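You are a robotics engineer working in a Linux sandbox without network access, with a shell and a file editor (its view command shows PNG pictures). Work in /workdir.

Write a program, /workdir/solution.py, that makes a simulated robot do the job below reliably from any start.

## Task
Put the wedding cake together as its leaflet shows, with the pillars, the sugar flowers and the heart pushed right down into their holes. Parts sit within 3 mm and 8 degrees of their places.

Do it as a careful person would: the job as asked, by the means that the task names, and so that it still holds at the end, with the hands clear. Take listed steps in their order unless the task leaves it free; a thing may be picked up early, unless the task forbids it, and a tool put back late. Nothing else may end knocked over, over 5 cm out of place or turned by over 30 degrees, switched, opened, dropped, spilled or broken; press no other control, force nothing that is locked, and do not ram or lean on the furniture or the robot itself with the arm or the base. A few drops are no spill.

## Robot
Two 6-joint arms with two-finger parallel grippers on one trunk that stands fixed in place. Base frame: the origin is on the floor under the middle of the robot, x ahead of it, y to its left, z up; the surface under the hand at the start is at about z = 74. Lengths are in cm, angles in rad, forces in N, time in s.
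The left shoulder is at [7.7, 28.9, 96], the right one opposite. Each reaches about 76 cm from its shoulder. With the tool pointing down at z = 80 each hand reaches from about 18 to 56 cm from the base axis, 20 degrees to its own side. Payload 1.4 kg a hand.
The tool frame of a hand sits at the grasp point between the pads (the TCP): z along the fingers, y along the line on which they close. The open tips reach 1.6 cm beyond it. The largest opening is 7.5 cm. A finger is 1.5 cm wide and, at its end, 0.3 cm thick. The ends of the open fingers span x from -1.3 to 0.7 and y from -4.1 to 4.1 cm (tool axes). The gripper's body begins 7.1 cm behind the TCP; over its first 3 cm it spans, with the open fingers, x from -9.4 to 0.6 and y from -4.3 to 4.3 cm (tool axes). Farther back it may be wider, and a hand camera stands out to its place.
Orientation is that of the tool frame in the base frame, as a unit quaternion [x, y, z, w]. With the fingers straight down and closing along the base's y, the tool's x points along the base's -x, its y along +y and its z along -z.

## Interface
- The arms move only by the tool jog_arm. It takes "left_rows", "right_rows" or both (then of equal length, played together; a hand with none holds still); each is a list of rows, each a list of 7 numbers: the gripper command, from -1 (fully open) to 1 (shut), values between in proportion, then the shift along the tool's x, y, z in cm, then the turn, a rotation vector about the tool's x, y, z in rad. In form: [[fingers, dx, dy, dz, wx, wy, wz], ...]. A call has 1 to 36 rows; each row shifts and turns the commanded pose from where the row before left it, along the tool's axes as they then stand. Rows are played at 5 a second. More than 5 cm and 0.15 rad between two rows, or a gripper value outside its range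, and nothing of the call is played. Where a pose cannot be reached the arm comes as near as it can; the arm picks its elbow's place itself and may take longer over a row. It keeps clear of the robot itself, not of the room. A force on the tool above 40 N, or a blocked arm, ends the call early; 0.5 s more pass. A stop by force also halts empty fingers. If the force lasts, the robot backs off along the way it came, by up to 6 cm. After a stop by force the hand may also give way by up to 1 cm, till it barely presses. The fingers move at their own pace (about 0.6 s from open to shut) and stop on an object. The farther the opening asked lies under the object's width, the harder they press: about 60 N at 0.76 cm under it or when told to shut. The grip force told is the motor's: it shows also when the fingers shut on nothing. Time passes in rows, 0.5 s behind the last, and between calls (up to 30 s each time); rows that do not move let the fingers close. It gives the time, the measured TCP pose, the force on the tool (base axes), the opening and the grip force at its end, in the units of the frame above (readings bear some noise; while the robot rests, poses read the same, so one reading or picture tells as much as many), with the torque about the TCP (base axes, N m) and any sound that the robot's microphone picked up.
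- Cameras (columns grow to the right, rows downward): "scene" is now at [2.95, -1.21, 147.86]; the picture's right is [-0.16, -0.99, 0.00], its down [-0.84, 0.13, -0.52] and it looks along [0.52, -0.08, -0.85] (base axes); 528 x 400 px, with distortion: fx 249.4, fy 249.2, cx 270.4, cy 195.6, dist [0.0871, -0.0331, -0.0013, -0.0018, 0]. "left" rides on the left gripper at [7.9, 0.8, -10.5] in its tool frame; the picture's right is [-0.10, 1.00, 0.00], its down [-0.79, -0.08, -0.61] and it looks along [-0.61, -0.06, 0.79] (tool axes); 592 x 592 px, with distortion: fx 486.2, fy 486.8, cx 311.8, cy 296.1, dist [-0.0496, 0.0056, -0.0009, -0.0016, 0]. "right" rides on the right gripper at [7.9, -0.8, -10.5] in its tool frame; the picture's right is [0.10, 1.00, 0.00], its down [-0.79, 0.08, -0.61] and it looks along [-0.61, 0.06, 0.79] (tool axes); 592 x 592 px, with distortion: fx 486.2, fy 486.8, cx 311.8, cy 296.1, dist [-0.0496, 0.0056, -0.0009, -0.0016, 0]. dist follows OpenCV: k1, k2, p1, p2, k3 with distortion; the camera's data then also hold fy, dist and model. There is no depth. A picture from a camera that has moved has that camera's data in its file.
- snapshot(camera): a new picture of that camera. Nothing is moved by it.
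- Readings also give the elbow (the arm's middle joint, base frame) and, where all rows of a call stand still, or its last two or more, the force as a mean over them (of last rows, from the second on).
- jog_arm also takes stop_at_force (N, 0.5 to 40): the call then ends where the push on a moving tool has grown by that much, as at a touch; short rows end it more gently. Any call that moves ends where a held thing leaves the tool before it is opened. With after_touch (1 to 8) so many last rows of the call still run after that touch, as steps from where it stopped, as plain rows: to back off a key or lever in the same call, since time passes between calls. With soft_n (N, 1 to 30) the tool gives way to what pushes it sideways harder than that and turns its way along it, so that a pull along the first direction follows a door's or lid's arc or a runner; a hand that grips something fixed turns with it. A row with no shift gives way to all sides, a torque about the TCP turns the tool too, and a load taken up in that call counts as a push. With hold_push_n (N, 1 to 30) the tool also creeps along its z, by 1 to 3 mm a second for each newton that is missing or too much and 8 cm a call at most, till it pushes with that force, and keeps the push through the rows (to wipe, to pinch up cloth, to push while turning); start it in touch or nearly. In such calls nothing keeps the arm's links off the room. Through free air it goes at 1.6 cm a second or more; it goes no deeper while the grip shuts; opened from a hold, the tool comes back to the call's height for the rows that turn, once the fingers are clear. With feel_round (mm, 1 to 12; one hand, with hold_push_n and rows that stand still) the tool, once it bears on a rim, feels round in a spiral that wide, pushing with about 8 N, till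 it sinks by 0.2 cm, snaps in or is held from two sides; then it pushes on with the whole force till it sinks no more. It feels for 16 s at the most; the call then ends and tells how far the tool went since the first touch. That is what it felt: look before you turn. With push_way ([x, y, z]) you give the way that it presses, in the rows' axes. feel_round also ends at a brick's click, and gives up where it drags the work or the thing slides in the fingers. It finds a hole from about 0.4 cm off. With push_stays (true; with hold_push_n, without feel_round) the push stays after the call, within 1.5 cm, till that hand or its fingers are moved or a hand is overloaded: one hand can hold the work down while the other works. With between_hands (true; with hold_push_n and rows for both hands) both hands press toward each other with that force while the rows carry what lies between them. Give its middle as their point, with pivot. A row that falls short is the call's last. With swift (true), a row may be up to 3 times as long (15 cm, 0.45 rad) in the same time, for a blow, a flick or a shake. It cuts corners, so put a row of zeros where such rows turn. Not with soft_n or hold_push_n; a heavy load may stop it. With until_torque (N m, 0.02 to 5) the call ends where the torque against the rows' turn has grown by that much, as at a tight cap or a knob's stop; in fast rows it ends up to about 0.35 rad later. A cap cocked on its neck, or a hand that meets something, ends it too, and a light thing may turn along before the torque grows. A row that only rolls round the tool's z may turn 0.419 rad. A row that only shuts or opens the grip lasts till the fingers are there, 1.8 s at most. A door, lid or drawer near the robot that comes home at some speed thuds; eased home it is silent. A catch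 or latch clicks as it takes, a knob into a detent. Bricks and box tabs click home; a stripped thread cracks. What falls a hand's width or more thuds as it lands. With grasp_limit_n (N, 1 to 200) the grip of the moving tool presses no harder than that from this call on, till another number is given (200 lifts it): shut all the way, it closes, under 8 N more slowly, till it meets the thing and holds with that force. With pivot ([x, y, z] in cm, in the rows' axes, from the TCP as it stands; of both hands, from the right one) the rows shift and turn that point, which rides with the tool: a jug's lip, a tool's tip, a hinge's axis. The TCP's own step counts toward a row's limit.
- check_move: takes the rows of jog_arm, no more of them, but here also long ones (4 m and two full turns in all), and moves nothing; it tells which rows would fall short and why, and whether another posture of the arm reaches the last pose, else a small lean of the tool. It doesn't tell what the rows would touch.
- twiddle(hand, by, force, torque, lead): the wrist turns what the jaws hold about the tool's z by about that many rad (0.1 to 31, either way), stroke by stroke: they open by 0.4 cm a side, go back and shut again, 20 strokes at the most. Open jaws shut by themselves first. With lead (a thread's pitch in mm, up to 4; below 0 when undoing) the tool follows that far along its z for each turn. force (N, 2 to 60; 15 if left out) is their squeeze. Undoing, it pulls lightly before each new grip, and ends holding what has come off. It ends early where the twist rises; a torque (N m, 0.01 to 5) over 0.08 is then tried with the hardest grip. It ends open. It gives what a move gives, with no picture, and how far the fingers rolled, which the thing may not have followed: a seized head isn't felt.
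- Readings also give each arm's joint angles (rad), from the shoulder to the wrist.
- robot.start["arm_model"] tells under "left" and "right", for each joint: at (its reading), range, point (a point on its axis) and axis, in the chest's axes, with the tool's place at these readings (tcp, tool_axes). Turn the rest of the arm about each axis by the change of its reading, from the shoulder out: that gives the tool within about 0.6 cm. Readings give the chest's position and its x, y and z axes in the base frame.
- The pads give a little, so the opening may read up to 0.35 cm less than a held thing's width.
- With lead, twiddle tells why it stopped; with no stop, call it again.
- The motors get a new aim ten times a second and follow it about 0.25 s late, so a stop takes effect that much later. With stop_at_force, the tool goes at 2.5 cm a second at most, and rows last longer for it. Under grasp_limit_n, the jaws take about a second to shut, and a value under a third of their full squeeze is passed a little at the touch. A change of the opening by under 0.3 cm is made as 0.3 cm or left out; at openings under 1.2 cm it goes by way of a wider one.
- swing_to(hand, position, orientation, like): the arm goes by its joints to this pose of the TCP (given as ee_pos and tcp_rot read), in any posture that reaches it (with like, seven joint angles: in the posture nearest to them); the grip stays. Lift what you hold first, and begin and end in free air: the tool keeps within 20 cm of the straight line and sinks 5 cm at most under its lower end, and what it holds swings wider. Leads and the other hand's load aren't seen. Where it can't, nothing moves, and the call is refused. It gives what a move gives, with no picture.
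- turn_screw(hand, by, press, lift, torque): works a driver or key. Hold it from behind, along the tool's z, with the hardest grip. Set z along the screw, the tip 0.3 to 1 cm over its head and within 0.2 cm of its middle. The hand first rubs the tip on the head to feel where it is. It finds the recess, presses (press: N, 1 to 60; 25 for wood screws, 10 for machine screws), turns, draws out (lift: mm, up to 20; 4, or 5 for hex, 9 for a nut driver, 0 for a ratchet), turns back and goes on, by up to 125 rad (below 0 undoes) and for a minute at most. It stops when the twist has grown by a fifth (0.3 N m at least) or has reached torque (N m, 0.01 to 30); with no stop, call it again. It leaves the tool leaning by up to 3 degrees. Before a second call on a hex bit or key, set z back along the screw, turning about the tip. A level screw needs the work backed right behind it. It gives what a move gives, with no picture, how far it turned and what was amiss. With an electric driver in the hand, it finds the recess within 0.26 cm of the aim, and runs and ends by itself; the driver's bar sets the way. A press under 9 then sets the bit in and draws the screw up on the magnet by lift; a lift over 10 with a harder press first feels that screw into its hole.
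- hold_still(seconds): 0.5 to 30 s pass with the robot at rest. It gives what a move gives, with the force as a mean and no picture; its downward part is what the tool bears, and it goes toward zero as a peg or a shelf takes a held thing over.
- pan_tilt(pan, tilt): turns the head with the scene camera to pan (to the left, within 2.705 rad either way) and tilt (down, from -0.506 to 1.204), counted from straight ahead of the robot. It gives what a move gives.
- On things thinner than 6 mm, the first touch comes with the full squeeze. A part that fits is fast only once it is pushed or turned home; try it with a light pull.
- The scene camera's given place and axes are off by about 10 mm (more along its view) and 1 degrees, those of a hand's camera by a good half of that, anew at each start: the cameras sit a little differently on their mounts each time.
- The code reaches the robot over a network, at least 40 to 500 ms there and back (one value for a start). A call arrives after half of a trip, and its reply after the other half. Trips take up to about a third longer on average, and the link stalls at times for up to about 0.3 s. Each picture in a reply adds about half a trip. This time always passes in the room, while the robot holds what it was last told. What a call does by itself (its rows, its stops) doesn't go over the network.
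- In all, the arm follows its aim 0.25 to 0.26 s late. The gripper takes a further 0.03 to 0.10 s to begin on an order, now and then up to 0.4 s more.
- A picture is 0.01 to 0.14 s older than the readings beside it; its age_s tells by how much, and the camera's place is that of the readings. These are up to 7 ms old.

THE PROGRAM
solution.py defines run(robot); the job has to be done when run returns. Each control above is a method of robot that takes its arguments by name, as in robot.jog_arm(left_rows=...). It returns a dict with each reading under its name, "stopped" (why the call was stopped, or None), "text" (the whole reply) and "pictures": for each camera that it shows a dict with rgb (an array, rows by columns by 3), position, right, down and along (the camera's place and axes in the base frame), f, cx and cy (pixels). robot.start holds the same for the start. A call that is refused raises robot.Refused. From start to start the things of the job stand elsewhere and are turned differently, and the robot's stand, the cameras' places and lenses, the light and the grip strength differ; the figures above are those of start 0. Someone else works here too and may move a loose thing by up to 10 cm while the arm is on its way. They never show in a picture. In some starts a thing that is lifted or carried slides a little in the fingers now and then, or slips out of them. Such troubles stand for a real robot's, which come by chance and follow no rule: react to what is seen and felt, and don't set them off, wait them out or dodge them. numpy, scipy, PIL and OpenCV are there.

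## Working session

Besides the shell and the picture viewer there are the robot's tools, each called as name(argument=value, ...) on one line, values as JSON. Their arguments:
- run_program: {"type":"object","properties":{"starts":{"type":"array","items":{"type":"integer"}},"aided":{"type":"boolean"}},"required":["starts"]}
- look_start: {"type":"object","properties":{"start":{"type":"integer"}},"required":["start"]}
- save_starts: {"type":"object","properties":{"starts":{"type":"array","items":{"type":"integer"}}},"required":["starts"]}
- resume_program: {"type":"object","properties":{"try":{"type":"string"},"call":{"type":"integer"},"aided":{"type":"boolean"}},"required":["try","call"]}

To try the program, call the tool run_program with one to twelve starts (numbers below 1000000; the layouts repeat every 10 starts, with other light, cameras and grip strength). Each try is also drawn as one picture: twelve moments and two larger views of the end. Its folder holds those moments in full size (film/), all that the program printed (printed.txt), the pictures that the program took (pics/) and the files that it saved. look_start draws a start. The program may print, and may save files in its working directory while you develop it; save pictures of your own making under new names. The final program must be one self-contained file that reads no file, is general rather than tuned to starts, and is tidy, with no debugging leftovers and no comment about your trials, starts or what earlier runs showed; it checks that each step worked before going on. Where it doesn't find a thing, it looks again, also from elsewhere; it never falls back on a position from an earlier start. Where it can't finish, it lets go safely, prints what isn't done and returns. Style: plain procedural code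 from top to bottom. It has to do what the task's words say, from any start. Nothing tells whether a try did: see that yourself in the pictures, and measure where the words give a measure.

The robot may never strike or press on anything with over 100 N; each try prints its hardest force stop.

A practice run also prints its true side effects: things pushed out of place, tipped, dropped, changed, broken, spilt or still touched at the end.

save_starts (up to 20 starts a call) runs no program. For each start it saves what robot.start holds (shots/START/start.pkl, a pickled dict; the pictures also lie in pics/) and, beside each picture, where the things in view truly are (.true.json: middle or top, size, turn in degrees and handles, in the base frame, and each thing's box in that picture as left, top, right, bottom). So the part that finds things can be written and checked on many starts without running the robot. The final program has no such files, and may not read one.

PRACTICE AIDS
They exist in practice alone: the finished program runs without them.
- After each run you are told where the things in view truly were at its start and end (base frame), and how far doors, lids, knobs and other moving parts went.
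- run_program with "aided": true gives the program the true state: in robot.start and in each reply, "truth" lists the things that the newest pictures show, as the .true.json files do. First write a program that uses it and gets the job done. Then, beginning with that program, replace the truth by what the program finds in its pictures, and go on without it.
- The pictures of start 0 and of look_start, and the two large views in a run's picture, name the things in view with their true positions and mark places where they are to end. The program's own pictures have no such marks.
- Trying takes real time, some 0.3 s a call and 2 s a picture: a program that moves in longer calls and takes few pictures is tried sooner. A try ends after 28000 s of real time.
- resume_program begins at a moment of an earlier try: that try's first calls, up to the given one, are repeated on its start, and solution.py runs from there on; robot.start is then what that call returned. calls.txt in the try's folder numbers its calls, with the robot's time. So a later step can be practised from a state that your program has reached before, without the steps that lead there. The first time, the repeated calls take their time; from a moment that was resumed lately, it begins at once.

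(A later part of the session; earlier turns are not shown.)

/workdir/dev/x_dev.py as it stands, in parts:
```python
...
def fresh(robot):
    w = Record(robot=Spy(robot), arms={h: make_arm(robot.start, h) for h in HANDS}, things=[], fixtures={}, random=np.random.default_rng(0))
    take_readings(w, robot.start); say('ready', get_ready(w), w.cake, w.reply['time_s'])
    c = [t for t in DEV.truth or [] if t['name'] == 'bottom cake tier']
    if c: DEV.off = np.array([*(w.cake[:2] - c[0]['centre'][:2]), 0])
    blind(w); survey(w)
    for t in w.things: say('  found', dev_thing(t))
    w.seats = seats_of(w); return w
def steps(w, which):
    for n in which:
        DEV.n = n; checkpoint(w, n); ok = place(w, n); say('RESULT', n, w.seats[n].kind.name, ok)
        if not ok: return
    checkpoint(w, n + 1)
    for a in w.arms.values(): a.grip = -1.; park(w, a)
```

```bash
cd /workdir && W=190 dev/lg 044
```

```text
=== CHECKPOINT 15 call 737 t 1347.60 cpu 0.69
FETCH rosebud [47.02 -.91 93.40] left:[-9.30 -9.10 -9.00 1.20 1.00 .90 .80 .70] right:[-9.30 -9.10 -9.00 -9.20 -9.30 -9.40 -9.60 -9.70]
  inspect left (rosebud [26.34 -30.31 74.07] [.00 .00 1.00] 0.00 0.65) was [26.46 -30.08 77.22] (T [.05 .29 -.12] tilt 0 yaw -90.00)
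  plan 3.31 0 left t 1374.90
  last look [.05 -.07 .20] 0.77 1.00
  last look [.07 .02 .00] 0.78 1.00
  at grip [-.04 -.09 .06] [-.10 -1.70 -.10]
  lifted gap 2.23 lean 0.70 pinch [-.04 .00 1.01] (T [-.10 .34 -.23] tilt 1 yaw -90.00)
  over (1.51 -89.67) t 1397.30
    sight l [-.01 -.00 .01] 0.17 moved [.00 .03 -.07] tip [.04 -.08 1.80] axis [-.03 .01 1.00]
  watch ([.93 .02 -.36] 24.20 1.86) t 1404.40
    sight r [-.06 .10 -.15] 0.18 moved [.08 .28 .27] tip [.01 .23 2.08] axis [-.02 .03 1.00]
   aim 0 miss [.00 .23 .68] twist [.03 .02 -.00] doubt 0.03 (T [.11 -.00 -.13] tilt 1 yaw -108.00)
    sight l [-.03 -.02 .04] 0.12 moved [-.07 .02 -.03] tip [-.01 -.01 1.02] axis [.01 .03 1.00]
    sight r [-.06 .10 -.15] 0.21 moved [.02 .01 .05] tip [-.01 .00 1.04] axis [.01 .02 1.00]
   aim 1 miss [-.03 .02 .00] twist [.02 -.01 .00] doubt 0.03 (T [.07 .05 -.19] tilt 1 yaw -108.00)
  probe [.02 -.05 -1.63] [1.80 -.10 .40] (T [.10 .03 -.22] tilt 2 yaw -108.00)
  push [.08 -.08 .01] [4.60 -1.40 4.00] 2.23 (T [.17 -.01 -.15] tilt 1 yaw -108.00)
  TRY 0 [.08 -.08 -2.39] IN 2.23 t 1415.30
  quality 0.56 1.00
  SITS [.04 .04 .12] (T [.17 -.01 -.15] tilt 0 yaw -108.00)
RESULT 15 rosebud True
=== CHECKPOINT 16 call 769 t 1419.10 cpu 9.54
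FETCH rosebud [47.06 -8.70 93.40] left:[-9.30 -9.10 -9.00 -9.20 -9.30 -9.40 -9.60 -9.70] right:[-9.30 -9.10 .80 1.20 1.00 .80 .70 .50]
  inspect right (rosebud [49.08 -30.76 74.08] [.00 .00 1.00] 0.00 0.69) was [49.19 -30.77 77.22] (T [-.09 .04 -.13] tilt 0 yaw -165.00)
  plan 3.04 0 right t 1440.00
  last look [.00 -.05 .05] 0.53 1.00
  last look [.05 -.06 .18] 0.54 1.00
  at grip [.01 .08 .12] [1.20 -.60 .20]
  lifted gap 2.23 lean 0.70 pinch [-.11 -.00 1.11] (T [-.16 .05 -.16] tilt 0 yaw -165.00)
  over (1.56 90.33) t 1464.00
    sight r [-.20 .03 .05] 0.16 moved [-.27 -.10 -.15] tip [-.11 -.23 1.26] axis [.01 .00 1.00]
  watch ([.87 .02 -.49] 24.83 1.98) t 1471.70
    sight l [-.00 .05 -.00] 0.17 moved [-.12 -.08 -.23] tip [-.12 -.29 1.15] axis [.00 .04 1.00]
   aim 0 miss [-.15 -.30 .00] twist [.04 -.00 .00] doubt 0.03 (T [.04 -.11 .00] tilt 1 yaw -46.00)
    sight r [-.21 .05 .08] 0.13 moved [-.02 .09 .15] tip [-.06 -.03 1.18] axis [.01 .03 1.00]
    sight l [-.00 .05 -.00] 0.15 moved [.05 .05 .09] tip [-.05 .00 1.21] axis [.01 .02 1.00]
   aim 1 miss [-.09 -.01 .00] twist [.02 -.01 .00] doubt 0.03 (T [.06 -.16 -.16] tilt 0 yaw -46.00)
  probe [.01 -.04 -1.31] [1.40 -.70 .80] (T [.04 -.13 -.14] tilt 2 yaw -46.00)
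  push [.15 .07 -.42] [-1.60 -.60 -.30] 2.23 (T [.23 .08 -.35] tilt 1 yaw -46.00)
  TRY 0 [.15 .07 -2.82] IN 2.23 t 1484.40
  quality 0.56 1.00
  SITS [.06 .08 .11] (T [.13 -.12 -.15] tilt 0 yaw -47.00)
RESULT 16 rosebud True
=== CHECKPOINT 17 call 802 t 1488.20 cpu 12.59
FETCH rosebud [40.29 -4.85 93.40] left:[-9.30 -9.10 1.50 1.30 1.20 1.00 .90 .80] right:[.30 1.50 1.50 1.30 1.20 1.00 .90 .90]
  inspect right (rosebud [26.24 -37.67 74.12] [.00 .00 1.00] 0.00 0.73) was [26.40 -37.64 77.23] (T [.05 .15 -.17] tilt 0 yaw 91.00)
  plan 3.57 0 right t 1507.40
  last look [.18 -.03 .14] 0.70 1.00
  last look [.05 -.04 .09] 0.70 1.00
  at grip [.09 .06 .11] [-.10 -.10 -1.70]
  lifted gap 2.23 lean 0.52 pinch [-.13 -.00 1.11] (T [-.10 .18 -.23] tilt 2 yaw 90.00)
  over (1.74 20.33) t 1527.20
    sight r [-.07 .09 -.03] 0.15 moved [-.06 -.08 -.10] tip [-.02 .03 1.76] axis [-.02 .03 1.00]
  watch ([.48 -.74 -.48] 27.18 1.92) t 1534.40
    sight l [-.02 -.12 .16] 0.18 moved [-.01 -.01 .01] tip [-.06 .02 1.74] axis [-.01 .03 1.00]
   aim 0 miss [-.08 .00 .34] twist [.03 .01 -.00] doubt 0.03 (T [-.12 .05 -.09] tilt 2 yaw -179.00)
    sight r [.04 .02 .05] 0.15 moved [.12 -.06 .11] tip [.07 -.04 1.28] axis [-.02 .06 1.00]
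    sight l [-.02 -.12 .16] 0.18 moved [.03 -.00 .03] tip [.09 -.04 1.29] axis [-.02 .06 1.00]
   aim 1 miss [.06 -.06 .00] twist [.06 .02 -.00] doubt 0.03 (T [-.05 -.06 -.13] tilt 3 yaw -180.00)
    sight r [.02 .08 .05] 0.15 moved [.02 .04 .04] tip [-.06 .27 1.23] axis [.00 .01 1.00]
    sight l [-.02 -.12 .16] 0.18 moved [-.08 -.07 .03] tip [-.16 .23 1.28] axis [.02 .01 1.00]
   aim 2 miss [-.18 .21 .00] twist [.01 -.02 .00] doubt 0.03 (T [-.08 -.03 -.13] tilt 1 yaw -179.00)
    sight r [.10 -.06 .07] 0.14 moved [.11 -.14 .05] tip [.12 -.05 1.32] axis [.00 .02 1.00]
    sight l [-.02 -.12 .16] 0.18 moved [.01 -.01 .02] tip [.13 -.05 1.33] axis [.01 .03 1.00]
   aim 3 miss [.10 -.07 .00] twist [.03 -.01 .00] doubt 0.03 (T [-.04 -.08 -.18] tilt 0 yaw 180.00)
    sight r [.13 -.14 .07] 0.15 moved [.04 -.09 .00] tip [.06 -.05 1.33] axis [.01 .01 1.00]
    sight l [-.02 -.12 .16] 0.17 moved [-.01 .01 -.02] tip [.06 -.05 1.32] axis [.02 .02 1.00]
   aim 4 miss [.04 -.07 .00] twist [.02 -.02 .00] doubt 0.03 (T [-.10 -.06 -.17] tilt 0 yaw -180.00)
  probe [-.07 .03 -1.15] [1.20 .50 .60] (T [-.03 -.08 -.30] tilt 2 yaw -180.00)
  push [.11 .14 -.01] [.30 -.90 .50] 2.23 (T [.20 .23 -.25] tilt 1 yaw -180.00)
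  TRY 0 [.11 .14 -2.41] IN 2.23 t 1558.10
  quality 0.57 1.00
  SITS [.10 .04 .04] (T [-.00 .03 -.15] tilt 0 yaw -180.00)
RESULT 17 rosebud True
=== CHECKPOINT 18 call 845 t 1561.90 cpu 16.24
FETCH heart [44.79 -4.82 98.60] left:[-9.30 -9.20 -9.00 -9.10 1.80 1.70 1.50 1.40] right:[-9.30 -9.20 2.10 2.00 1.80 1.70 1.60 1.40]
  inspect right (heart [43.89 -35.07 75.63] [.00 .00 1.00] 0.05 0.69) was [43.91 -35.02 79.79] (T [-.10 .15 -.03] tilt 0 yaw -90.00)
  plan 4.26 0 right t 1581.80
  last look [.01 .09 .03] 0.89 1.00
  last look [.01 .04 .03] 0.89 1.00
  at grip [.01 -.07 .10] [-.90 .30 -1.10]
  lifted gap 4.09 lean 0.52 pinch [-.07 .00 1.08] (T [-.08 .08 .08] tilt 0 yaw -90.00)
  over (2.11 0.33) t 1603.20
    sight r [-.15 .06 -.15] 0.19 moved [-.14 -.04 -.16] tip [-.42 -.03 1.43] axis [.00 .00 1.00]
  watch ([.14 -.90 -.42] 30.45 1.67) t 1611.70
    sight l [-.29 -.08 .07] 0.18 moved [-.33 -.16 .26] tip [-.79 -.08 1.72] axis [-.01 .00 1.00]
   aim 0 miss [-.67 .01 .32] twist [.00 .01 -.00] doubt 0.03 (T [.22 .08 -.12] tilt 1 yaw -92.00)
    sight r [-.17 -.10 -.17] 0.18 moved [.00 -.15 -.00] tip [-.07 -.16 1.29] axis [-.03 .02 1.00]
    sight l [-.29 -.08 .07] 0.12 moved [.10 .04 -.04] tip [.01 -.15 1.25] axis [-.02 .02 1.00]
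   aim 1 miss [.10 -.08 .00] twist [.02 .02 .01] doubt 0.03 (T [.24 -.01 -.15] tilt 2 yaw -92.00)
    sight r [-.19 -.07 -.20] 0.18 moved [-.02 .01 -.02] tip [-.11 -.09 1.21] axis [-.01 .02 1.00]
    sight l [-.29 -.08 .07] 0.13 moved [.04 .02 -.03] tip [-.08 -.09 1.19] axis [-.00 .03 1.00]
   aim 2 miss [.00 -.03 .00] twist [.03 .00 .01] doubt 0.03 (T [.19 .02 -.19] tilt 2 yaw -92.00)
  probe [-.00 -.10 -1.45] [-.30 -1.50 .40] (T [.12 .05 .06] tilt 3 yaw -92.00)
  push [.03 -.03 -.17] [1.20 1.20 1.70] 4.09 (T [.30 .10 -.10] tilt 3 yaw -92.00)
  TRY 0 [.03 -.03 -1.77] IN 4.09 t 1627.60
  quality 0.58 1.00
  SITS [.09 .02 -.01] (T [.20 .00 -.10] tilt 0 yaw -92.00)
RESULT 18 heart True
=== CHECKPOINT 19 call 882 t 1631.50 cpu 19.06
```

View /workdir/runs/044_start32/film.png

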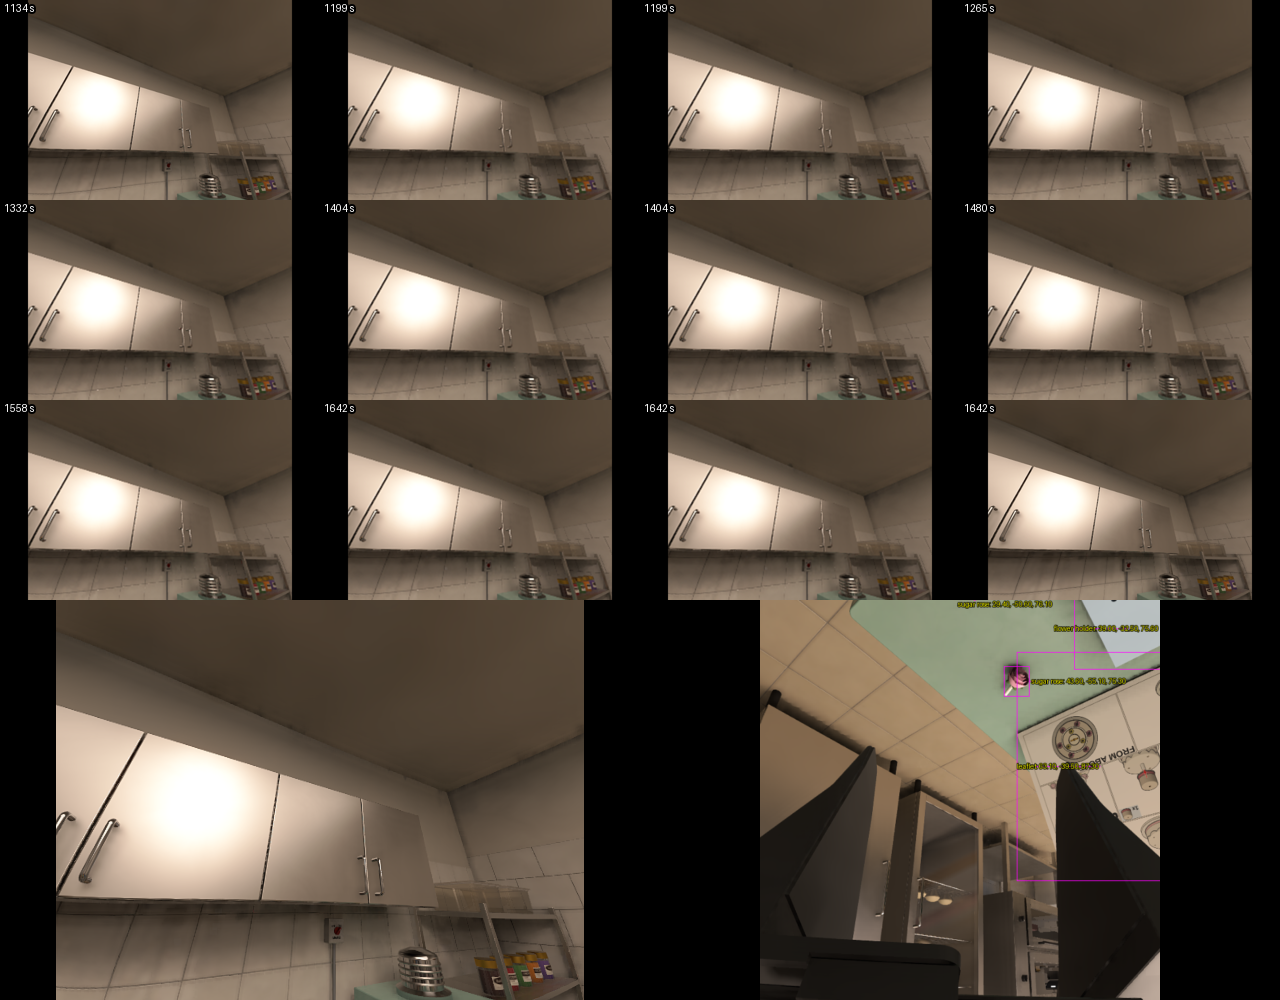

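```bash
cd /workdir && cat > dev/e35.py <<'E'
def run(robot):
    steps(fresh(robot), range(19))
E
./mk dev/e35.py
```

```text
(no output)
```

run_program(starts=[40,41,42,43,44,45,46,47,48,49], aided=true)

```text
start 40: the program ran to its end; ended at 668 s after 329 calls; force stops 0; side effects: none; picture: runs/045_start40/film.png
truly, at the start (base frame, cm): bottom cake tier middle [53.3, -3.4, 78.1], turned -90.0 degrees; middle cake tier middle [59.9, 18.2, 78.7], turned -178.0 degrees; top cake tier middle [45.4, 23.3, 76.6], turned -170.0 degrees; cake pillar middle [42.8, 34.1, 80.7], turned -94.0 degrees; pillar collar middle [38.7, 12.3, 74.8], turned 71.0 degrees; cake pillar middle [48.8, 33.7, 80.7], turned -94.0 degrees; pillar collar middle [37.6, 23.2, 74.8], turned 8.0 degrees; cake pillar middle [54.8, 33.3, 80.7], turned -94.0 degrees; pillar collar middle [32.5, 21.8, 74.8], turned -141.0 degrees; sugar rose middle [46.5, -48.7, 76.1], turned 143.0 degrees; sugar rose middle [57.9, -33.7, 76.1], turned 170.0 degrees; sugar rose middle [38.6, -54.9, 76.2], turned -23.0 degrees; sugar rose middle [35.1, 2.2, 76.2], turned -28.0 degrees; sugar rose middle [55.8, -38.5, 75.0], turned -112.0 degrees; sugar rose middle [47.3, -56.7, 76.2], turned -161.0 degrees; sugar rosebud middle [33.5, -33.8, 76.0], turned 93.0 degrees
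truly, at the end (base frame, cm): bottom cake tier middle [53.3, -3.4, 78.1], turned -90.0 degrees; middle cake tier middle [59.9, 18.2, 78.7], turned -178.0 degrees; cake pillar middle [58.0, -3.5, 81.4], turned -124.0 degrees; cake pillar middle [51.0, 0.6, 81.4], turned -133.0 degrees; cake pillar middle [50.9, -7.4, 81.4], turned -134.0 degrees; pillar collar middle [57.9, -3.5, 83.0], turned 180.0 degrees; sugar rose middle [46.5, -48.7, 76.1], turned 143.0 degrees; sugar rose middle [57.9, -33.7, 76.1], turned 170.0 degrees; sugar rose middle [38.6, -54.9, 76.2], turned -23.0 degrees; sugar rose middle [55.8, -38.5, 75.0], turned -112.0 degrees; sugar rose middle [47.3, -56.7, 76.2], turned -161.0 degrees; large sugar rose middle [53.3, -3.5, 82.4], turned -125.0 degrees; heart topper middle [49.5, -35.1, 78.4], turned -90.0 degrees; flower holder middle [44.0, -32.5, 75.6], turned -90.0 degrees; pistachio mousse ring middle [90.0, -4.0, 92.1], turned 180.0 degrees; leaflet middle [68.1, -39.5, 87.3], turned -90.0 degrees
CRASH

start 41: the program ran to its end; ended at 3376 s after 1916 calls; force stops 0; side effects: none; picture: runs/045_start41/film.png
truly, at the start (base frame, cm): bottom cake tier middle [45.5, 5.0, 78.1], turned -90.0 degrees; middle cake tier middle [47.9, 28.4, 78.7], turned -82.0 degrees; top cake tier middle [41.2, 53.0, 76.6], turned 126.0 degrees; cake pillar middle [39.5, 41.5, 80.7], turned -90.0 degrees; pillar collar middle [26.9, 19.5, 74.8], turned -71.0 degrees; cake pillar middle [45.5, 41.5, 80.7], turned -90.0 degrees; pillar collar middle [28.1, 29.5, 74.8], turned -43.0 degrees; cake pillar middle [51.5, 41.5, 80.7], turned -90.0 degrees; pillar collar middle [50.3, 52.8, 74.8], turned 134.0 degrees; sugar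 rose middle [28.6, 6.7, 76.2], turned -82.0 degrees; sugar rose middle [32.1, -9.4, 75.0], turned 161.0 degrees; sugar rose middle [31.2, -41.6, 76.2], turned 49.0 degrees; sugar rose middle [51.6, -28.1, 76.0], turned -44.0 degrees; sugar rose middle [34.6, -37.6, 76.2], turned 50.0 degrees; sugar rose middle [49.6, -25.5, 76.1], turned 111.0 degrees; sugar rosebud middle [27.8, -14.8, 76.1], turned 177.0 degrees
truly, at the end (base frame, cm):

start 42: the program ran to its end; ended at 1677 s after 883 calls; force stops 0; side effects: none; picture: runs/045_start42/film.png
truly, at the start (base frame, cm): bottom cake tier middle [45.5, -5.0, 78.1], turned -90.0 degrees; middle cake tier middle [54.3, 17.5, 78.7], turned -75.0 degrees; top cake tier middle [39.0, 44.4, 76.6], turned -39.0 degrees; cake pillar middle [44.7, 33.6, 80.7], turned -94.0 degrees; pillar collar middle [28.5, 3.5, 74.8], turned -63.0 degrees; cake pillar middle [50.7, 33.1, 80.7], turned -94.0 degrees; pillar collar middle [27.7, -13.3, 74.8], turned -153.0 degrees; pillar collar middle [37.6, 23.7, 74.8], turned -106.0 degrees; sugar rose middle [28.5, -42.4, 76.2], turned -42.0 degrees; sugar rose middle [51.3, -49.3, 76.2], turned 26.0 degrees; sugar rose middle [29.4, -50.6, 76.1], turned -25.0 degrees; sugar rose middle [26.7, -19.2, 76.2], turned -113.0 degrees; sugar rose middle [43.6, -55.1, 75.3], turned -152.0 degrees; sugar rose middle [43.8, -49.7, 76.2], turned 21.0 degrees; sugar rosebud middle [27.0, -37.7, 76.0], turned 91.0 degrees; sugar rosebud middle [27.1, -30.2, 76.0], turned -90.0 degrees
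truly, at the end (base frame, cm): bottom cake tier middle [45.5, -5.0, 78.1], turned -90.0 degrees; pillar collar middle [50.1, -5.0, 83.0], turned -98.0 degrees; cake pillar middle [43.2, -1.0, 81.4], turned -146.0 degrees; pillar collar middle [43.1, -1.0, 83.0], turned -134.0 degrees; cake pillar middle [43.3, -9.0, 81.4], turned -134.0 degrees; pillar collar middle [43.2, -9.0, 83.0], turned -156.0 degrees; sugar rose middle [45.5, 3.1, 82.0], turned -41.0 degrees; sugar rose middle [51.5, -49.5, 76.2], turned 26.0 degrees; sugar rose middle [38.6, -1.0, 82.0], turned -133.0 degrees; sugar rose middle [52.5, -1.0, 82.0], turned -70.0 degrees; sugar rose middle [52.5, -9.1, 82.0], turned 69.0 degrees; sugar rosebud middle [49.7, -30.9, 76.0], turned -165.0 degrees; large sugar rose middle [45.5, -5.1, 82.4], turned 155.0 degrees; heart topper middle [44.5, -35.2, 78.4], turned -90.0 degrees; leaflet middle [63.1, -39.5, 87.3], turned -90.0 degrees; flower holder middle [39.0, -32.6, 75.6], turned -90.0 degrees

start 43: the program ran to its end; ended at 2653 s after 1484 calls; force stops 0; side effects: none; picture: runs/045_start43/film.png
truly, at the start (base frame, cm): bottom cake tier middle [45.5, -5.0, 78.1], turned -90.0 degrees; middle cake tier middle [50.0, 17.9, 78.7], turned -71.0 degrees; top cake tier middle [31.9, 24.1, 76.6], turned -147.0 degrees; cake pillar middle [37.3, 36.9, 80.7], turned -97.0 degrees; pillar collar middle [62.3, 21.3, 74.8], turned -114.0 degrees; cake pillar middle [43.2, 36.2, 80.7], turned -97.0 degrees; pillar collar middle [32.2, 10.3, 74.8], turned 9.0 degrees; cake pillar middle [49.2, 35.6, 80.7], turned -97.0 degrees; pillar collar middle [29.9, 35.9, 74.8], turned 8.0 degrees; sugar rose middle [49.6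, -43.0, 76.2], turned 149.0 degrees; sugar rose middle [50.2, -24.1, 76.2], turned -104.0 degrees; sugar rose middle [28.6, -50.0, 75.0], turned -96.0 degrees; sugar rose middle [27.5, 4.6, 76.2], turned -7.0 degrees; sugar rose middle [32.9, -42.2, 76.1], turned 58.0 degrees; sugar rose middle [43.8, -28.0, 77.0], turned -90.0 degrees; sugar rosebud middle [28.7, -4.0, 76.1], turned -23.0 degrees
truly, at the end (base frame, cm): middle cake tier middle [50.0, 17.9, 78.7], turned -71.0 degrees; sugar rosebud middle [41.6, -50.2, 76.0], turned -54.0 degrees; pillar holder middle [43.3, 36.2, 75.7], turned -97.0 degrees; flower holder middle [38.3, -30.6, 75.6], turned -90.0 degrees

start 44: the program ran to its end; ended at 598 s after 292 calls; force stops 0; side effects: none; picture: runs/045_start44/film.png
truly, at the start (base frame, cm): bottom cake tier middle [57.5, 0.8, 78.1], turned -92.0 degrees; middle cake tier middle [58.5, 23.3, 78.7], turned 86.0 degrees; top cake tier middle [39.7, 8.3, 76.6], turned 87.0 degrees; cake pillar middle [53.8, 39.8, 80.7], turned -81.0 degrees; pillar collar middle [43.5, 27.7, 74.8], turned 80.0 degrees; cake pillar middle [59.7, 40.8, 80.7], turned -81.0 degrees; pillar collar middle [43.4, 17.0, 74.8], turned -31.0 degrees; pillar collar middle [40.6, 46.2, 74.8], turned -97.0 degrees; sugar rose middle [38.5, -9.4, 76.2], turned -4.0 degrees; sugar rose middle [41.3, -44.7, 76.1], turned 131.0 degrees; sugar rose middle [61.8, -32.2, 76.3], turned 133.0 degrees; sugar rose middle [36.4, -24.5, 75.3], turned 99.0 degrees; sugar rosebud middle [37.7, -30.8, 76.0], turned 24.0 degrees; sugar rosebud middle [37.0, -15.1, 76.0], turned 82.0 degrees; sugar rosebud middle [37.8, -26.5, 75.1], turned 94.0 degrees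; large sugar rose middle [37.6, -41.2, 75.8], turned 2.0 degrees
truly, at the end (base frame, cm): middle cake tier middle [58.5, 23.3, 78.7], turned 86.0 degrees; cake pillar middle [54.1, 39.9, 80.8], turned -85.0 degrees; cake pillar middle [59.7, 40.8, 80.7], turned -81.0 degrees; cake pillar middle [65.6, 41.7, 80.7], turned -81.0 degrees; sugar rose middle [41.3, -44.7, 76.1], turned 131.0 degrees; sugar rose middle [59.5, -37.9, 76.2], turned 172.0 degrees; sugar rose middle [49.7, -47.4, 76.2], turned 116.0 degrees; pillar holder middle [59.7, 40.8, 75.7], turned -81.0 degrees; flower holder middle [49.0, -27.5, 75.6], turned -90.0 degrees

start 45: the program ran to its end; ended at 2595 s after 1262 calls; force stops 1, the hardest at 51 N; side effects: cake block on the floor; cake rose3 on the floor; cake rose4 on the floor; cake bud2 on the floor; cake heart on the floor; picture: runs/045_start45/film.png
truly, at the start (base frame, cm): bottom cake tier middle [40.5, -5.0, 78.1], turned -90.0 degrees; middle cake tier middle [58.8, 17.4, 78.7], turned -6.0 degrees; top cake tier middle [30.5, 12.9, 76.6], turned 71.0 degrees; cake pillar middle [27.2, 23.9, 80.7], turned -90.0 degrees; pillar collar middle [22.7, 8.2, 74.8], turned -106.0 degrees; cake pillar middle [33.2, 23.9, 80.7], turned -90.0 degrees; pillar collar middle [30.2, 44.8, 74.8], turned 12.0 degrees; cake pillar middle [39.2, 23.8, 80.7], turned -90.0 degrees; pillar collar middle [46.1, 39.4, 74.8], turned -31.0 degrees; sugar rose middle [23.5, -22.2, 76.2], turned 71.0 degrees; sugar rose middle [21.0, -45.2, 76.2], turned 115.0 degrees; sugar rose middle [25.1, -36.7, 77.0], turned 132.0 degrees; sugar rose middle [39.1, -57.3, 75.3], turned 33.0 degrees; sugar rose middle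 [34.0, -35.1, 77.0], turned 150.0 degrees; sugar rose middle [44.7, -37.7, 76.2], turned -124.0 degrees; sugar rosebud middle [31.9, -13.7, 75.4], turned 132.0 degrees
truly, at the end (base frame, cm): bottom cake tier middle [35.1, -53.4, 78.1], turned -46.0 degrees; cake pillar middle [38.4, -50.2, 81.4], turned -110.0 degrees; pillar collar middle [36.3, -57.8, 83.0], turned -86.0 degrees; cake pillar middle [36.2, -57.8, 81.4], turned -84.0 degrees; pillar collar middle [38.4, -50.1, 83.0], turned -33.0 degrees; cake pillar middle [30.7, -52.1, 81.4], turned -71.0 degrees; pillar collar middle [30.7, -52.1, 83.0], turned -46.0 degrees; sugar rose middle [29.5, -47.6, 82.0], turned 49.0 degrees; sugar rose middle [40.7, -59.2, 82.0], turned 32.0 degrees; sugar rose middle [43.0, -51.4, 82.0], turned -125.0 degrees; sugar rose middle [37.4, -45.6, 82.0], turned -29.0 degrees; large sugar rose middle [35.1, -53.3, 82.4], turned 63.0 degrees; leaflet middle [59.7, -59.4, 87.3], turned -96.0 degrees

start 46: the program ran to its end; ended at 3504 s after 1864 calls; force stops 0; side effects: cake mid broken; picture: runs/045_start46/film.png
truly, at the start (base frame, cm): bottom cake tier middle [49.3, 6.1, 78.1], turned -90.0 degrees; middle cake tier middle [63.0, 28.4, 78.7], turned -179.0 degrees; top cake tier middle [49.8, 24.4, 76.6], turned 62.0 degrees; cake pillar middle [36.1, 37.4, 80.7], turned -88.0 degrees; pillar collar middle [31.5, 29.7, 74.8], turned -158.0 degrees; cake pillar middle [42.1, 37.7, 80.7], turned -88.0 degrees; pillar collar middle [37.5, 24.1, 74.8], turned 128.0 degrees; cake pillar middle [48.1, 37.9, 80.7], turned -88.0 degrees; pillar collar middle [30.2, 13.3, 74.8], turned -157.0 degrees; sugar rose middle [32.3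, 6.9, 76.2], turned 127.0 degrees; sugar rose middle [48.2, -36.0, 75.3], turned -177.0 degrees; sugar rose middle [27.6, -26.1, 76.2], turned 63.0 degrees; sugar rose middle [45.5, -10.3, 76.2], turned -50.0 degrees; sugar rose middle [28.0, -14.4, 76.2], turned -105.0 degrees; sugar rose middle [49.7, -29.3, 75.0], turned -101.0 degrees; sugar rosebud middle [31.4, -0.1, 76.1], turned 132.0 degrees
truly, at the end (base frame, cm): sugar rosebud middle [41.5, -41.6, 76.0], turned -66.0 degrees; sugar rosebud middle [51.0, -40.3, 76.1], turned -153.0 degrees
truly, parts that move: marble island fourth drawer slides from 0 (shut) to 352 (open) mm: 0 at the start, 0 to 0 on the way, 0 at the end

start 47: the program ran to its end; ended at 549 s after 241 calls; force stops 0; side effects: none; picture: runs/045_start47/film.png
truly, at the start (base frame, cm): bottom cake tier middle [50.5, -10.0, 78.1], turned -90.0 degrees; middle cake tier middle [62.8, 11.7, 78.7], turned -82.0 degrees; top cake tier middle [40.9, 16.7, 76.6], turned 132.0 degrees; pillar collar middle [34.4, -11.3, 74.8], turned -151.0 degrees; pillar collar middle [47.0, 27.5, 74.8], turned -179.0 degrees; pillar collar middle [31.9, 18.3, 74.8], turned -123.0 degrees; sugar rose middle [54.5, -51.9, 76.2], turned -64.0 degrees; sugar rose middle [50.3, -25.3, 75.3], turned 56.0 degrees; sugar rose middle [32.5, -40.5, 76.2], turned 63.0 degrees; sugar rose middle [55.0, -25.2, 76.2], turned -8.0 degrees; sugar rose middle [30.7, -47.3, 76.2], turned -67.0 degrees; sugar rose middle [54.8, -37.5, 76.2], turned 79.0 degrees; sugar rosebud middle [35.4, -52.5, 76.1], turned 131.0 degrees; sugar rosebud middle [47.0, -58.2, 76.0], turned 108.0 degrees; sugar rosebud middle [33.0, -23.2,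 76.0], turned 155.0 degrees; large sugar rose middle [34.0, -17.4, 76.6], turned 102.0 degrees
truly, at the end (base frame, cm): middle cake tier middle [62.8, 11.7, 78.7], turned -82.0 degrees; cake pillar middle [55.4, 30.8, 80.7], turned -107.0 degrees; cake pillar middle [61.1, 29.1, 80.7], turned -107.0 degrees; cake pillar middle [66.9, 27.3, 80.7], turned -107.0 degrees; sugar rose middle [54.5, -51.9, 76.2], turned -64.0 degrees; sugar rose middle [30.7, -47.3, 76.2], turned -67.0 degrees; sugar rose middle [54.8, -37.5, 76.2], turned 79.0 degrees; sugar rosebud middle [35.4, -52.5, 76.1], turned 131.0 degrees; sugar rosebud middle [47.0, -58.2, 76.0], turned 108.0 degrees; heart topper middle [49.5, -40.1, 78.4], turned -90.0 degrees; pillar holder middle [61.1, 29.1, 75.7], turned -107.0 degrees; flower holder middle [44.0, -37.5, 75.6], turned -90.0 degrees

start 48: the program ran to its end; ended at 3185 s after 1704 calls; force stops 2, the hardest at 44 N; side effects: cake mid broken; picture: runs/045_start48/film.png
truly, at the start (base frame, cm): bottom cake tier middle [45.5, 0.0, 78.1], turned -90.0 degrees; middle cake tier middle [60.3, 20.8, 78.7], turned 1.0 degrees; top cake tier middle [36.4, 37.5, 76.6], turned -75.0 degrees; pillar collar middle [29.3, 13.7, 74.8], turned -113.0 degrees; pillar collar middle [38.2, 27.0, 74.8], turned 25.0 degrees; pillar collar middle [28.3, 29.6, 74.8], turned -126.0 degrees; sugar rose middle [39.1, -19.7, 77.0], turned 34.0 degrees; sugar rose middle [50.6, -19.4, 76.2], turned 98.0 degrees; sugar rose middle [26.8, -36.4, 76.2], turned 91.0 degrees; sugar rose middle [32.6, -46.6, 76.2], turned -152.0 degrees; sugar rose middle [39.4, -44.8, 76.2], turned 169.0 degrees; sugar rose middle [28.3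, -31.0, 76.2], turned -180.0 degrees; sugar rosebud middle [49.8, -35.4, 76.0], turned -69.0 degrees; sugar rosebud middle [29.9, -13.5, 76.0], turned 121.0 degrees; sugar rosebud middle [45.0, -43.2, 76.0], turned 175.0 degrees; large sugar rose middle [30.6, 5.2, 75.8], turned -60.0 degrees
truly, at the end (base frame, cm): sugar rosebud middle [45.0, -43.2, 76.0], turned 175.0 degrees; flower holder middle [39.0, -27.5, 75.6], turned -90.0 degrees; marble island fourth drawer middle [104.5, 27.2, 77.5], slid to 0.0 (shut 0.0, open 35.2)
truly, parts that move: marble island fourth drawer slides from 0 (shut) to 352 (open) mm: 0 at the start, 0 to 0 on the way, 0 at the end

start 49: the program ran to its end; ended at 3102 s after 1804 calls; force stops 0; side effects: cake mid broken; picture: runs/045_start49/film.png
truly, at the start (base frame, cm): bottom cake tier middle [45.5, 0.0, 78.1], turned -90.0 degrees; middle cake tier middle [48.5, 21.1, 78.7], turned 86.0 degrees; top cake tier middle [46.5, 46.3, 76.6], turned -103.0 degrees; cake pillar middle [40.9, 37.2, 80.7], turned -96.0 degrees; pillar collar middle [28.3, 43.3, 74.8], turned 23.0 degrees; cake pillar middle [46.8, 36.6, 80.7], turned -96.0 degrees; pillar collar middle [29.3, 17.8, 74.8], turned -54.0 degrees; cake pillar middle [52.8, 36.0, 80.7], turned -96.0 degrees; pillar collar middle [35.6, 16.6, 74.8], turned -68.0 degrees; sugar rose middle [27.6, -10.5, 76.2], turned -29.0 degrees; sugar rose middle [25.3, -28.1, 76.2], turned -44.0 degrees; sugar rose middle [50.9, -31.7, 75.3], turned 120.0 degrees; sugar rose middle [43.0, -15.3, 76.2], turned -2.0 degrees; sugar rose middle [32.1, -44.8, 76.2], turned 162.0 degrees; sugar rose middle [50.2, -23.6, 76.2], turned 1.0 degrees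; sugar rosebud middle [27.7, -1.8, 76.1], turned 39.0 degrees
truly, at the end (base frame, cm): top cake tier middle [46.5, 46.3, 76.6], turned -103.0 degrees; sugar rosebud middle [45.2, -41.0, 75.1], turned 20.0 degrees; pillar holder middle [46.9, 36.6, 75.7], turned -95.0 degrees; flower holder middle [39.0, -27.5, 75.6], turned -90.0 degrees
solution.py:1507: RuntimeWarning: invalid value encountered in arccos
  say('  lay down', dev_thing(things[best]), 'score', scores[best], 'tilt', np.degrees(np.arccos((rots[best] @ load.frame)[2, 2])), 'n', len(options), arm.pos - pos[best])  #D
```

```bash
cd /workdir; cat > dev/sm <<'E'
#!/usr/bin/env python3
# one line per start: for each step the number of fetch inspections / tries and trouble marks
import sys,glob,re
for d in sorted(glob.glob('/workdir/runs/%s*'%sys.argv[1])):
    try: L=open(d+'/log.txt').read().split('\n')
    except Exception: continue
    out=[]; cur=''
    for l in L:
        s=l.strip()
        if s.startswith('=== CHECKPOINT'): out.append(cur); cur=s.split()[2]+':'
        for k,c in (('inspect','i'),('lay down','L'),('NO LAY','N'),('FIND AGAIN','F'),('TAKE BACK','B'),('PUT FAILED','P'),('no route','R'),('!!','!'),('CRASH','CRASH'),('lifted','g')):
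            if s.startswith(k): cur+=c
        if s.startswith('TRY'): cur+='+' if ' IN ' in s else '-'
        if s.startswith('RESULT') and s.endswith('False'): cur+='=FAIL'
    out.append(cur)
    print(d.split('/')[-1],' '.join(o for o in out if not o.endswith(':ig+')), '| last', [l for l in L if 'CHECKPOINT' in l][-1:][0][15:] if any('CHECKPOINT' in l for l in L) else '')
E
chmod +x dev/sm; dev/sm 045; tail -12 runs/045_start40/log.txt | cut -c1-220
```

```text
045_start40  0:igLig+ 5:iFCRASH | last 5 call 329 t 667.10 cpu 51.57
045_start41  0:igLig+ 8:iig+ 10:igLig+ 11:igLig-------PLFigLig+ 12:igLig+ 13:ig+Bg-+ 14:ig+BgPFFFFFiFFiFiFFF=FAIL | last 14 call 1107 t 2044.70 cpu 172.85
045_start42  10:igLigiFig-+ 11:iiigLig+ 12:iiiiiiiiii=FAIL | last 12 call 719 t 1334.50 cpu 95.18
045_start43  8:ig--+BgPFig+ 9:iig+ 11:iigLig+ 12:FFFFFFFFFF=FAIL | last 12 call 864 t 1611.80 cpu 107.62
045_start44  0:ig--+ 1:iiiiiiiiii=FAIL | last 1 call 211 t 364.30 cpu 35.21
045_start45  0:igLig+ 5:ig!+ 9:i!g+ 10:igLig+ 11:!!iF!iFFFFFFFFF=FAIL | last 11 call 614 t 1367.10 cpu 92.55
045_start46  4:ig!!!!+ 8:iig-+ 9:iig+ 11:iiiiiiigLig+ 12:igLig+ 13:iig-------PLFig-+Bg+ 14:ig+BgPFiFiFiFiFiFiFiFFFiF=FAIL | last 14 call 1170 t 2217.40 cpu 150.96
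045_start47  1:iiiiiiiiii=FAIL | last 1 call 160 t 308.00 cpu 28.61
045_start48  0:ig-PLFig+Bg+ 9:ig-------PLFig-----!--PLFiFig+ 13:iig!+Bg-+ 14:ig+BgPFi!iFiFiFiFiiFiFiFig=FAIL | last 14 call 1346 t 2437.40 cpu 154.26
045_start49  9:iig+ 11:igLig+ 12:igLig+ 13:ig--+Bg+Bg---PLFig--+BgPFFFFiFFiFFFFF=FAIL | last 13 call 670 t 1245.30 cpu 94.96
  File "solution.py", line 1222, in find_again
    find_parts(world, scan(world, places, 32), grid_around(*near[:2], 16, 16), on_cake)
    ~~~~~~~~~~^^^^^^^^^^^^^^^^^^^^^^^^^^^^^^^^^^^^^^^^^^^^^^^^^^^^^^^^^^^^^^^^^^^^^^^^^
  File "solution.py", line 1071, in find_parts
    on_table = cv2.blur(top_view(views, grid, TABLE_Z, GREEN | BLUE), (25, 25)) > 0.12
               ~~~~~~~~^^^^^^^^^^^^^^^^^^^^^^^^^^^^^^^^^^^^^^^^^^^^^^^^^^^^^^^^
cv2.error: OpenCV(4.12.0) :-1: error: (-5:Bad argument) in function 'blur'
> Overload resolution failed:
>  - src is not a numpy array, neither a scalar
>  - Expected Ptr<cv::UMat> for argument 'src'
```

```bash
cd /workdir && sed -n '/CHECKPOINT 4 /,/CRASH/p' runs/045_start40/log.txt | grep -v "sight " | cut -c1-190; echo; echo 44; sed -n '/ready/,/CHECKPOINT 0/p;/CHECKPOINT 1 /,$p' runs/045_start44/log.txt | grep -v "sight \|found (rose" | cut -c1-190 | head -50
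```

```text
=== CHECKPOINT 4 call 295 t 594.40 cpu 49.22
FETCH collar [57.81 -3.13 87.70] left:[-9.20 -9.00 -9.10 1.80 1.70 1.60 .70 .20] right:[-9.20 -9.00 1.70 1.90 1.70 1.60 .70 .50]
  inspect right (collar [32.11 22.25 74.09] [.00 .00 1.00] 0.00 0.73) was [32.32 22.14 74.79] (T [.30 -.19 -.09] tilt 0 yaw -141.00)
  plan 3.67 0 right t 616.40
  last look [.08 .04 .16] 0.76 1.00
  last look [-.03 .02 .02] 0.73 1.00
  at grip [.08 .07 -.03] [.10 -1.80 .40]
  lifted gap 2.61 lean 0.70 pinch [-.09 .00 .92] (T [.26 -.17 -.24] tilt 0 yaw -141.00)
  over (2.10 30.13) t 637.10
  watch ([.73 -.55 -.41] 23.05 2.24) t 647.00
   aim 0 miss [-.18 .27 .44] twist [.00 -.01 -.00] doubt 0.04 (T [-.14 -.17 -.02] tilt 14 yaw 180.00)
   aim 1 miss [-.00 -.04 .00] twist [.03 -.03 -.00] doubt 0.03 (T [-.22 -.18 -.02] tilt 14 yaw 179.00)
  sunk [.06 -.26 -.10] (T [.00 -.61 .00] tilt 14 yaw 179.00)
  tipped [.01 -.14 -1.78] [3.50 1.80 -.70] (T [-.31 .03 .08] tilt 1 yaw 180.00)
  push [.01 -.07 -.51] [-2.90 -1.00 -.80] 2.61 (T [-.20 -.11 -.50] tilt 2 yaw 180.00)
  TRY 0 [.01 -.07 -3.51] IN 2.61 t 663.20
  quality 0.47 1.00
  SITS [.17 -.07 .25] (T [.00 -.11 .00] tilt 0 yaw 180.00)
RESULT 4 collar True
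=== CHECKPOINT 5 call 329 t 667.10 cpu 51.57
FETCH collar [50.90 .84 87.70] left:[-9.20 1.80 2.00 1.90 1.70 1.60 1.40 1.30] right:[-9.20 -9.00 2.00 1.80 1.60 1.50 1.30 1.20]
  inspect left None was [37.38 23.70 74.77] 
  FIND AGAIN collar [37.38 23.70 74.77] 1
CRASH                                    ~~~~~^^^^^^

44
ready True [57.23 .84 -.04] 105.20
  candidates ((middle tier [63.19 -21.55 81.40] 0.33) (middle tier [62.44 -39.11 80.87] 0.23) (middle tier [51.86 -7.16 79.21] 0.31) (top tier [81.94 36.23 76.59] 0.35) (top tier [54.21 25.3
  found (middle tier [57.93 23.46 73.97] [.00 .00 1.00] 0.00 0.91)
  found (top tier [39.45 8.37 74.02] [.00 .00 1.00] 0.00 0.90)
  found (heart [54.14 -30.08 75.59] [.00 .00 1.00] 0.00 0.84)
  found (collar [40.26 46.48 74.00] [.00 .00 1.00] 0.00 0.79)
  found (large rose [37.72 -43.60 74.58] [-.16 .92 .36] 0.00 0.70)
  found (pillar [53.58 40.03 74.48] [.00 .00 1.00] 0.00 0.69)
  found (collar [43.42 27.82 74.00] [.00 .00 1.00] 0.00 0.57)
  found (collar [42.64 17.31 73.98] [.00 .00 1.00] 0.00 0.53)
  found (pillar [59.54 40.91 74.49] [.00 .00 1.00] 0.00 0.50)
  found (pillar [65.51 41.81 74.50] [.00 .00 1.00] 0.00 0.42)
=== CHECKPOINT 0 call 134 t 218.70 cpu 25.15
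=== CHECKPOINT 1 call 211 t 364.30 cpu 35.21
FETCH pillar [61.82 .64 82.20] left:[-9.10 -9.00 -9.20 -9.30 1.20 .50 -9.70 -9.90] right:[-9.10 -9.00 -9.20 -9.30 1.00 1.00 1.10 .00]
  inspect left (pillar [59.39 40.90 74.54] [.00 .00 1.00] 0.00 0.67) was [59.54 40.91 82.49] (T [.04 -.05 -.09] tilt 0 yaw -81.00)
  plan 3.37 0 left t 389.20
  last look [-.32 .47 -.70] 0.19 1.00
  inspect left (pillar [59.36 40.94 74.54] [.00 .00 1.00] 0.00 0.73) was [59.39 40.90 82.54] (T [.06 -.10 -.09] tilt 0 yaw -81.00)
  plan 3.37 0 left t 412.00
  last look [-.30 .21 -.77] 0.18 1.00
  inspect left (pillar [59.34 40.94 74.51] [.00 .00 1.00] 0.00 0.68) was [59.36 40.94 82.54] (T [.08 -.09 -.06] tilt 0 yaw -81.00)
  plan 3.37 0 left t 437.40
  last look [-.11 .72 .03] 0.16 1.00
  inspect left (pillar [59.35 40.86 74.50] [.00 .00 1.00] 0.00 0.70) was [59.34 40.94 82.51] (T [.07 -.02 -.05] tilt 0 yaw -81.00)
  plan 3.37 0 left t 462.40
  last look [-.33 .41 -.75] 0.19 1.00
  inspect left (pillar [59.36 41.02 74.54] [.00 .00 1.00] 0.00 0.71) was [59.35 40.86 82.50] (T [.06 -.17 -.09] tilt 0 yaw -81.00)
  plan 3.37 0 left t 484.30
  last look [-.12 .49 -.13] 0.18 1.00
  inspect left (pillar [59.25 41.02 74.53] [.00 .00 1.00] 0.00 0.70) was [59.36 41.02 82.54] (T [.17 -.18 -.08] tilt 0 yaw -81.00)
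  plan 3.37 0 left t 507.00
  last look [-.12 .35 -.21] 0.19 1.00
  inspect left (pillar [59.40 40.90 74.55] [.00 .00 1.00] 0.00 0.73) was [59.25 41.02 82.53] (T [.03 -.05 -.10] tilt 0 yaw -81.00)
  plan 3.37 0 left t 529.50
  last look [-.13 .45 -.17] 0.19 1.00
  inspect left (pillar [59.35 40.99 74.52] [.00 .00 1.00] 0.00 0.71) was [59.40 40.90 82.55] (T [.08 -.15 -.07] tilt 0 yaw -81.00)
  plan 3.37 0 left t 553.80
  last look [-.15 .44 -.27] 0.16 1.00
  inspect left (pillar [59.41 40.97 74.49] [.00 .00 1.00] 0.00 0.66) was [59.35 40.99 82.52] (T [.02 -.13 -.04] tilt 0 yaw -81.00)
  plan 3.37 0 left t 574.40
  last look [-.11 .22 -.23] 0.23 0.98
  inspect left (pillar [59.43 41.03 74.51] [.00 .00 1.00] 0.00 0.68) was [59.41 40.97 82.49] (T [-.00 -.19 -.06] tilt 0 yaw -81.00)
  plan 3.37 0 left t 593.00
  last look [-.15 .46 -.24] 0.19 1.00
RESULT 1 pillar False
```

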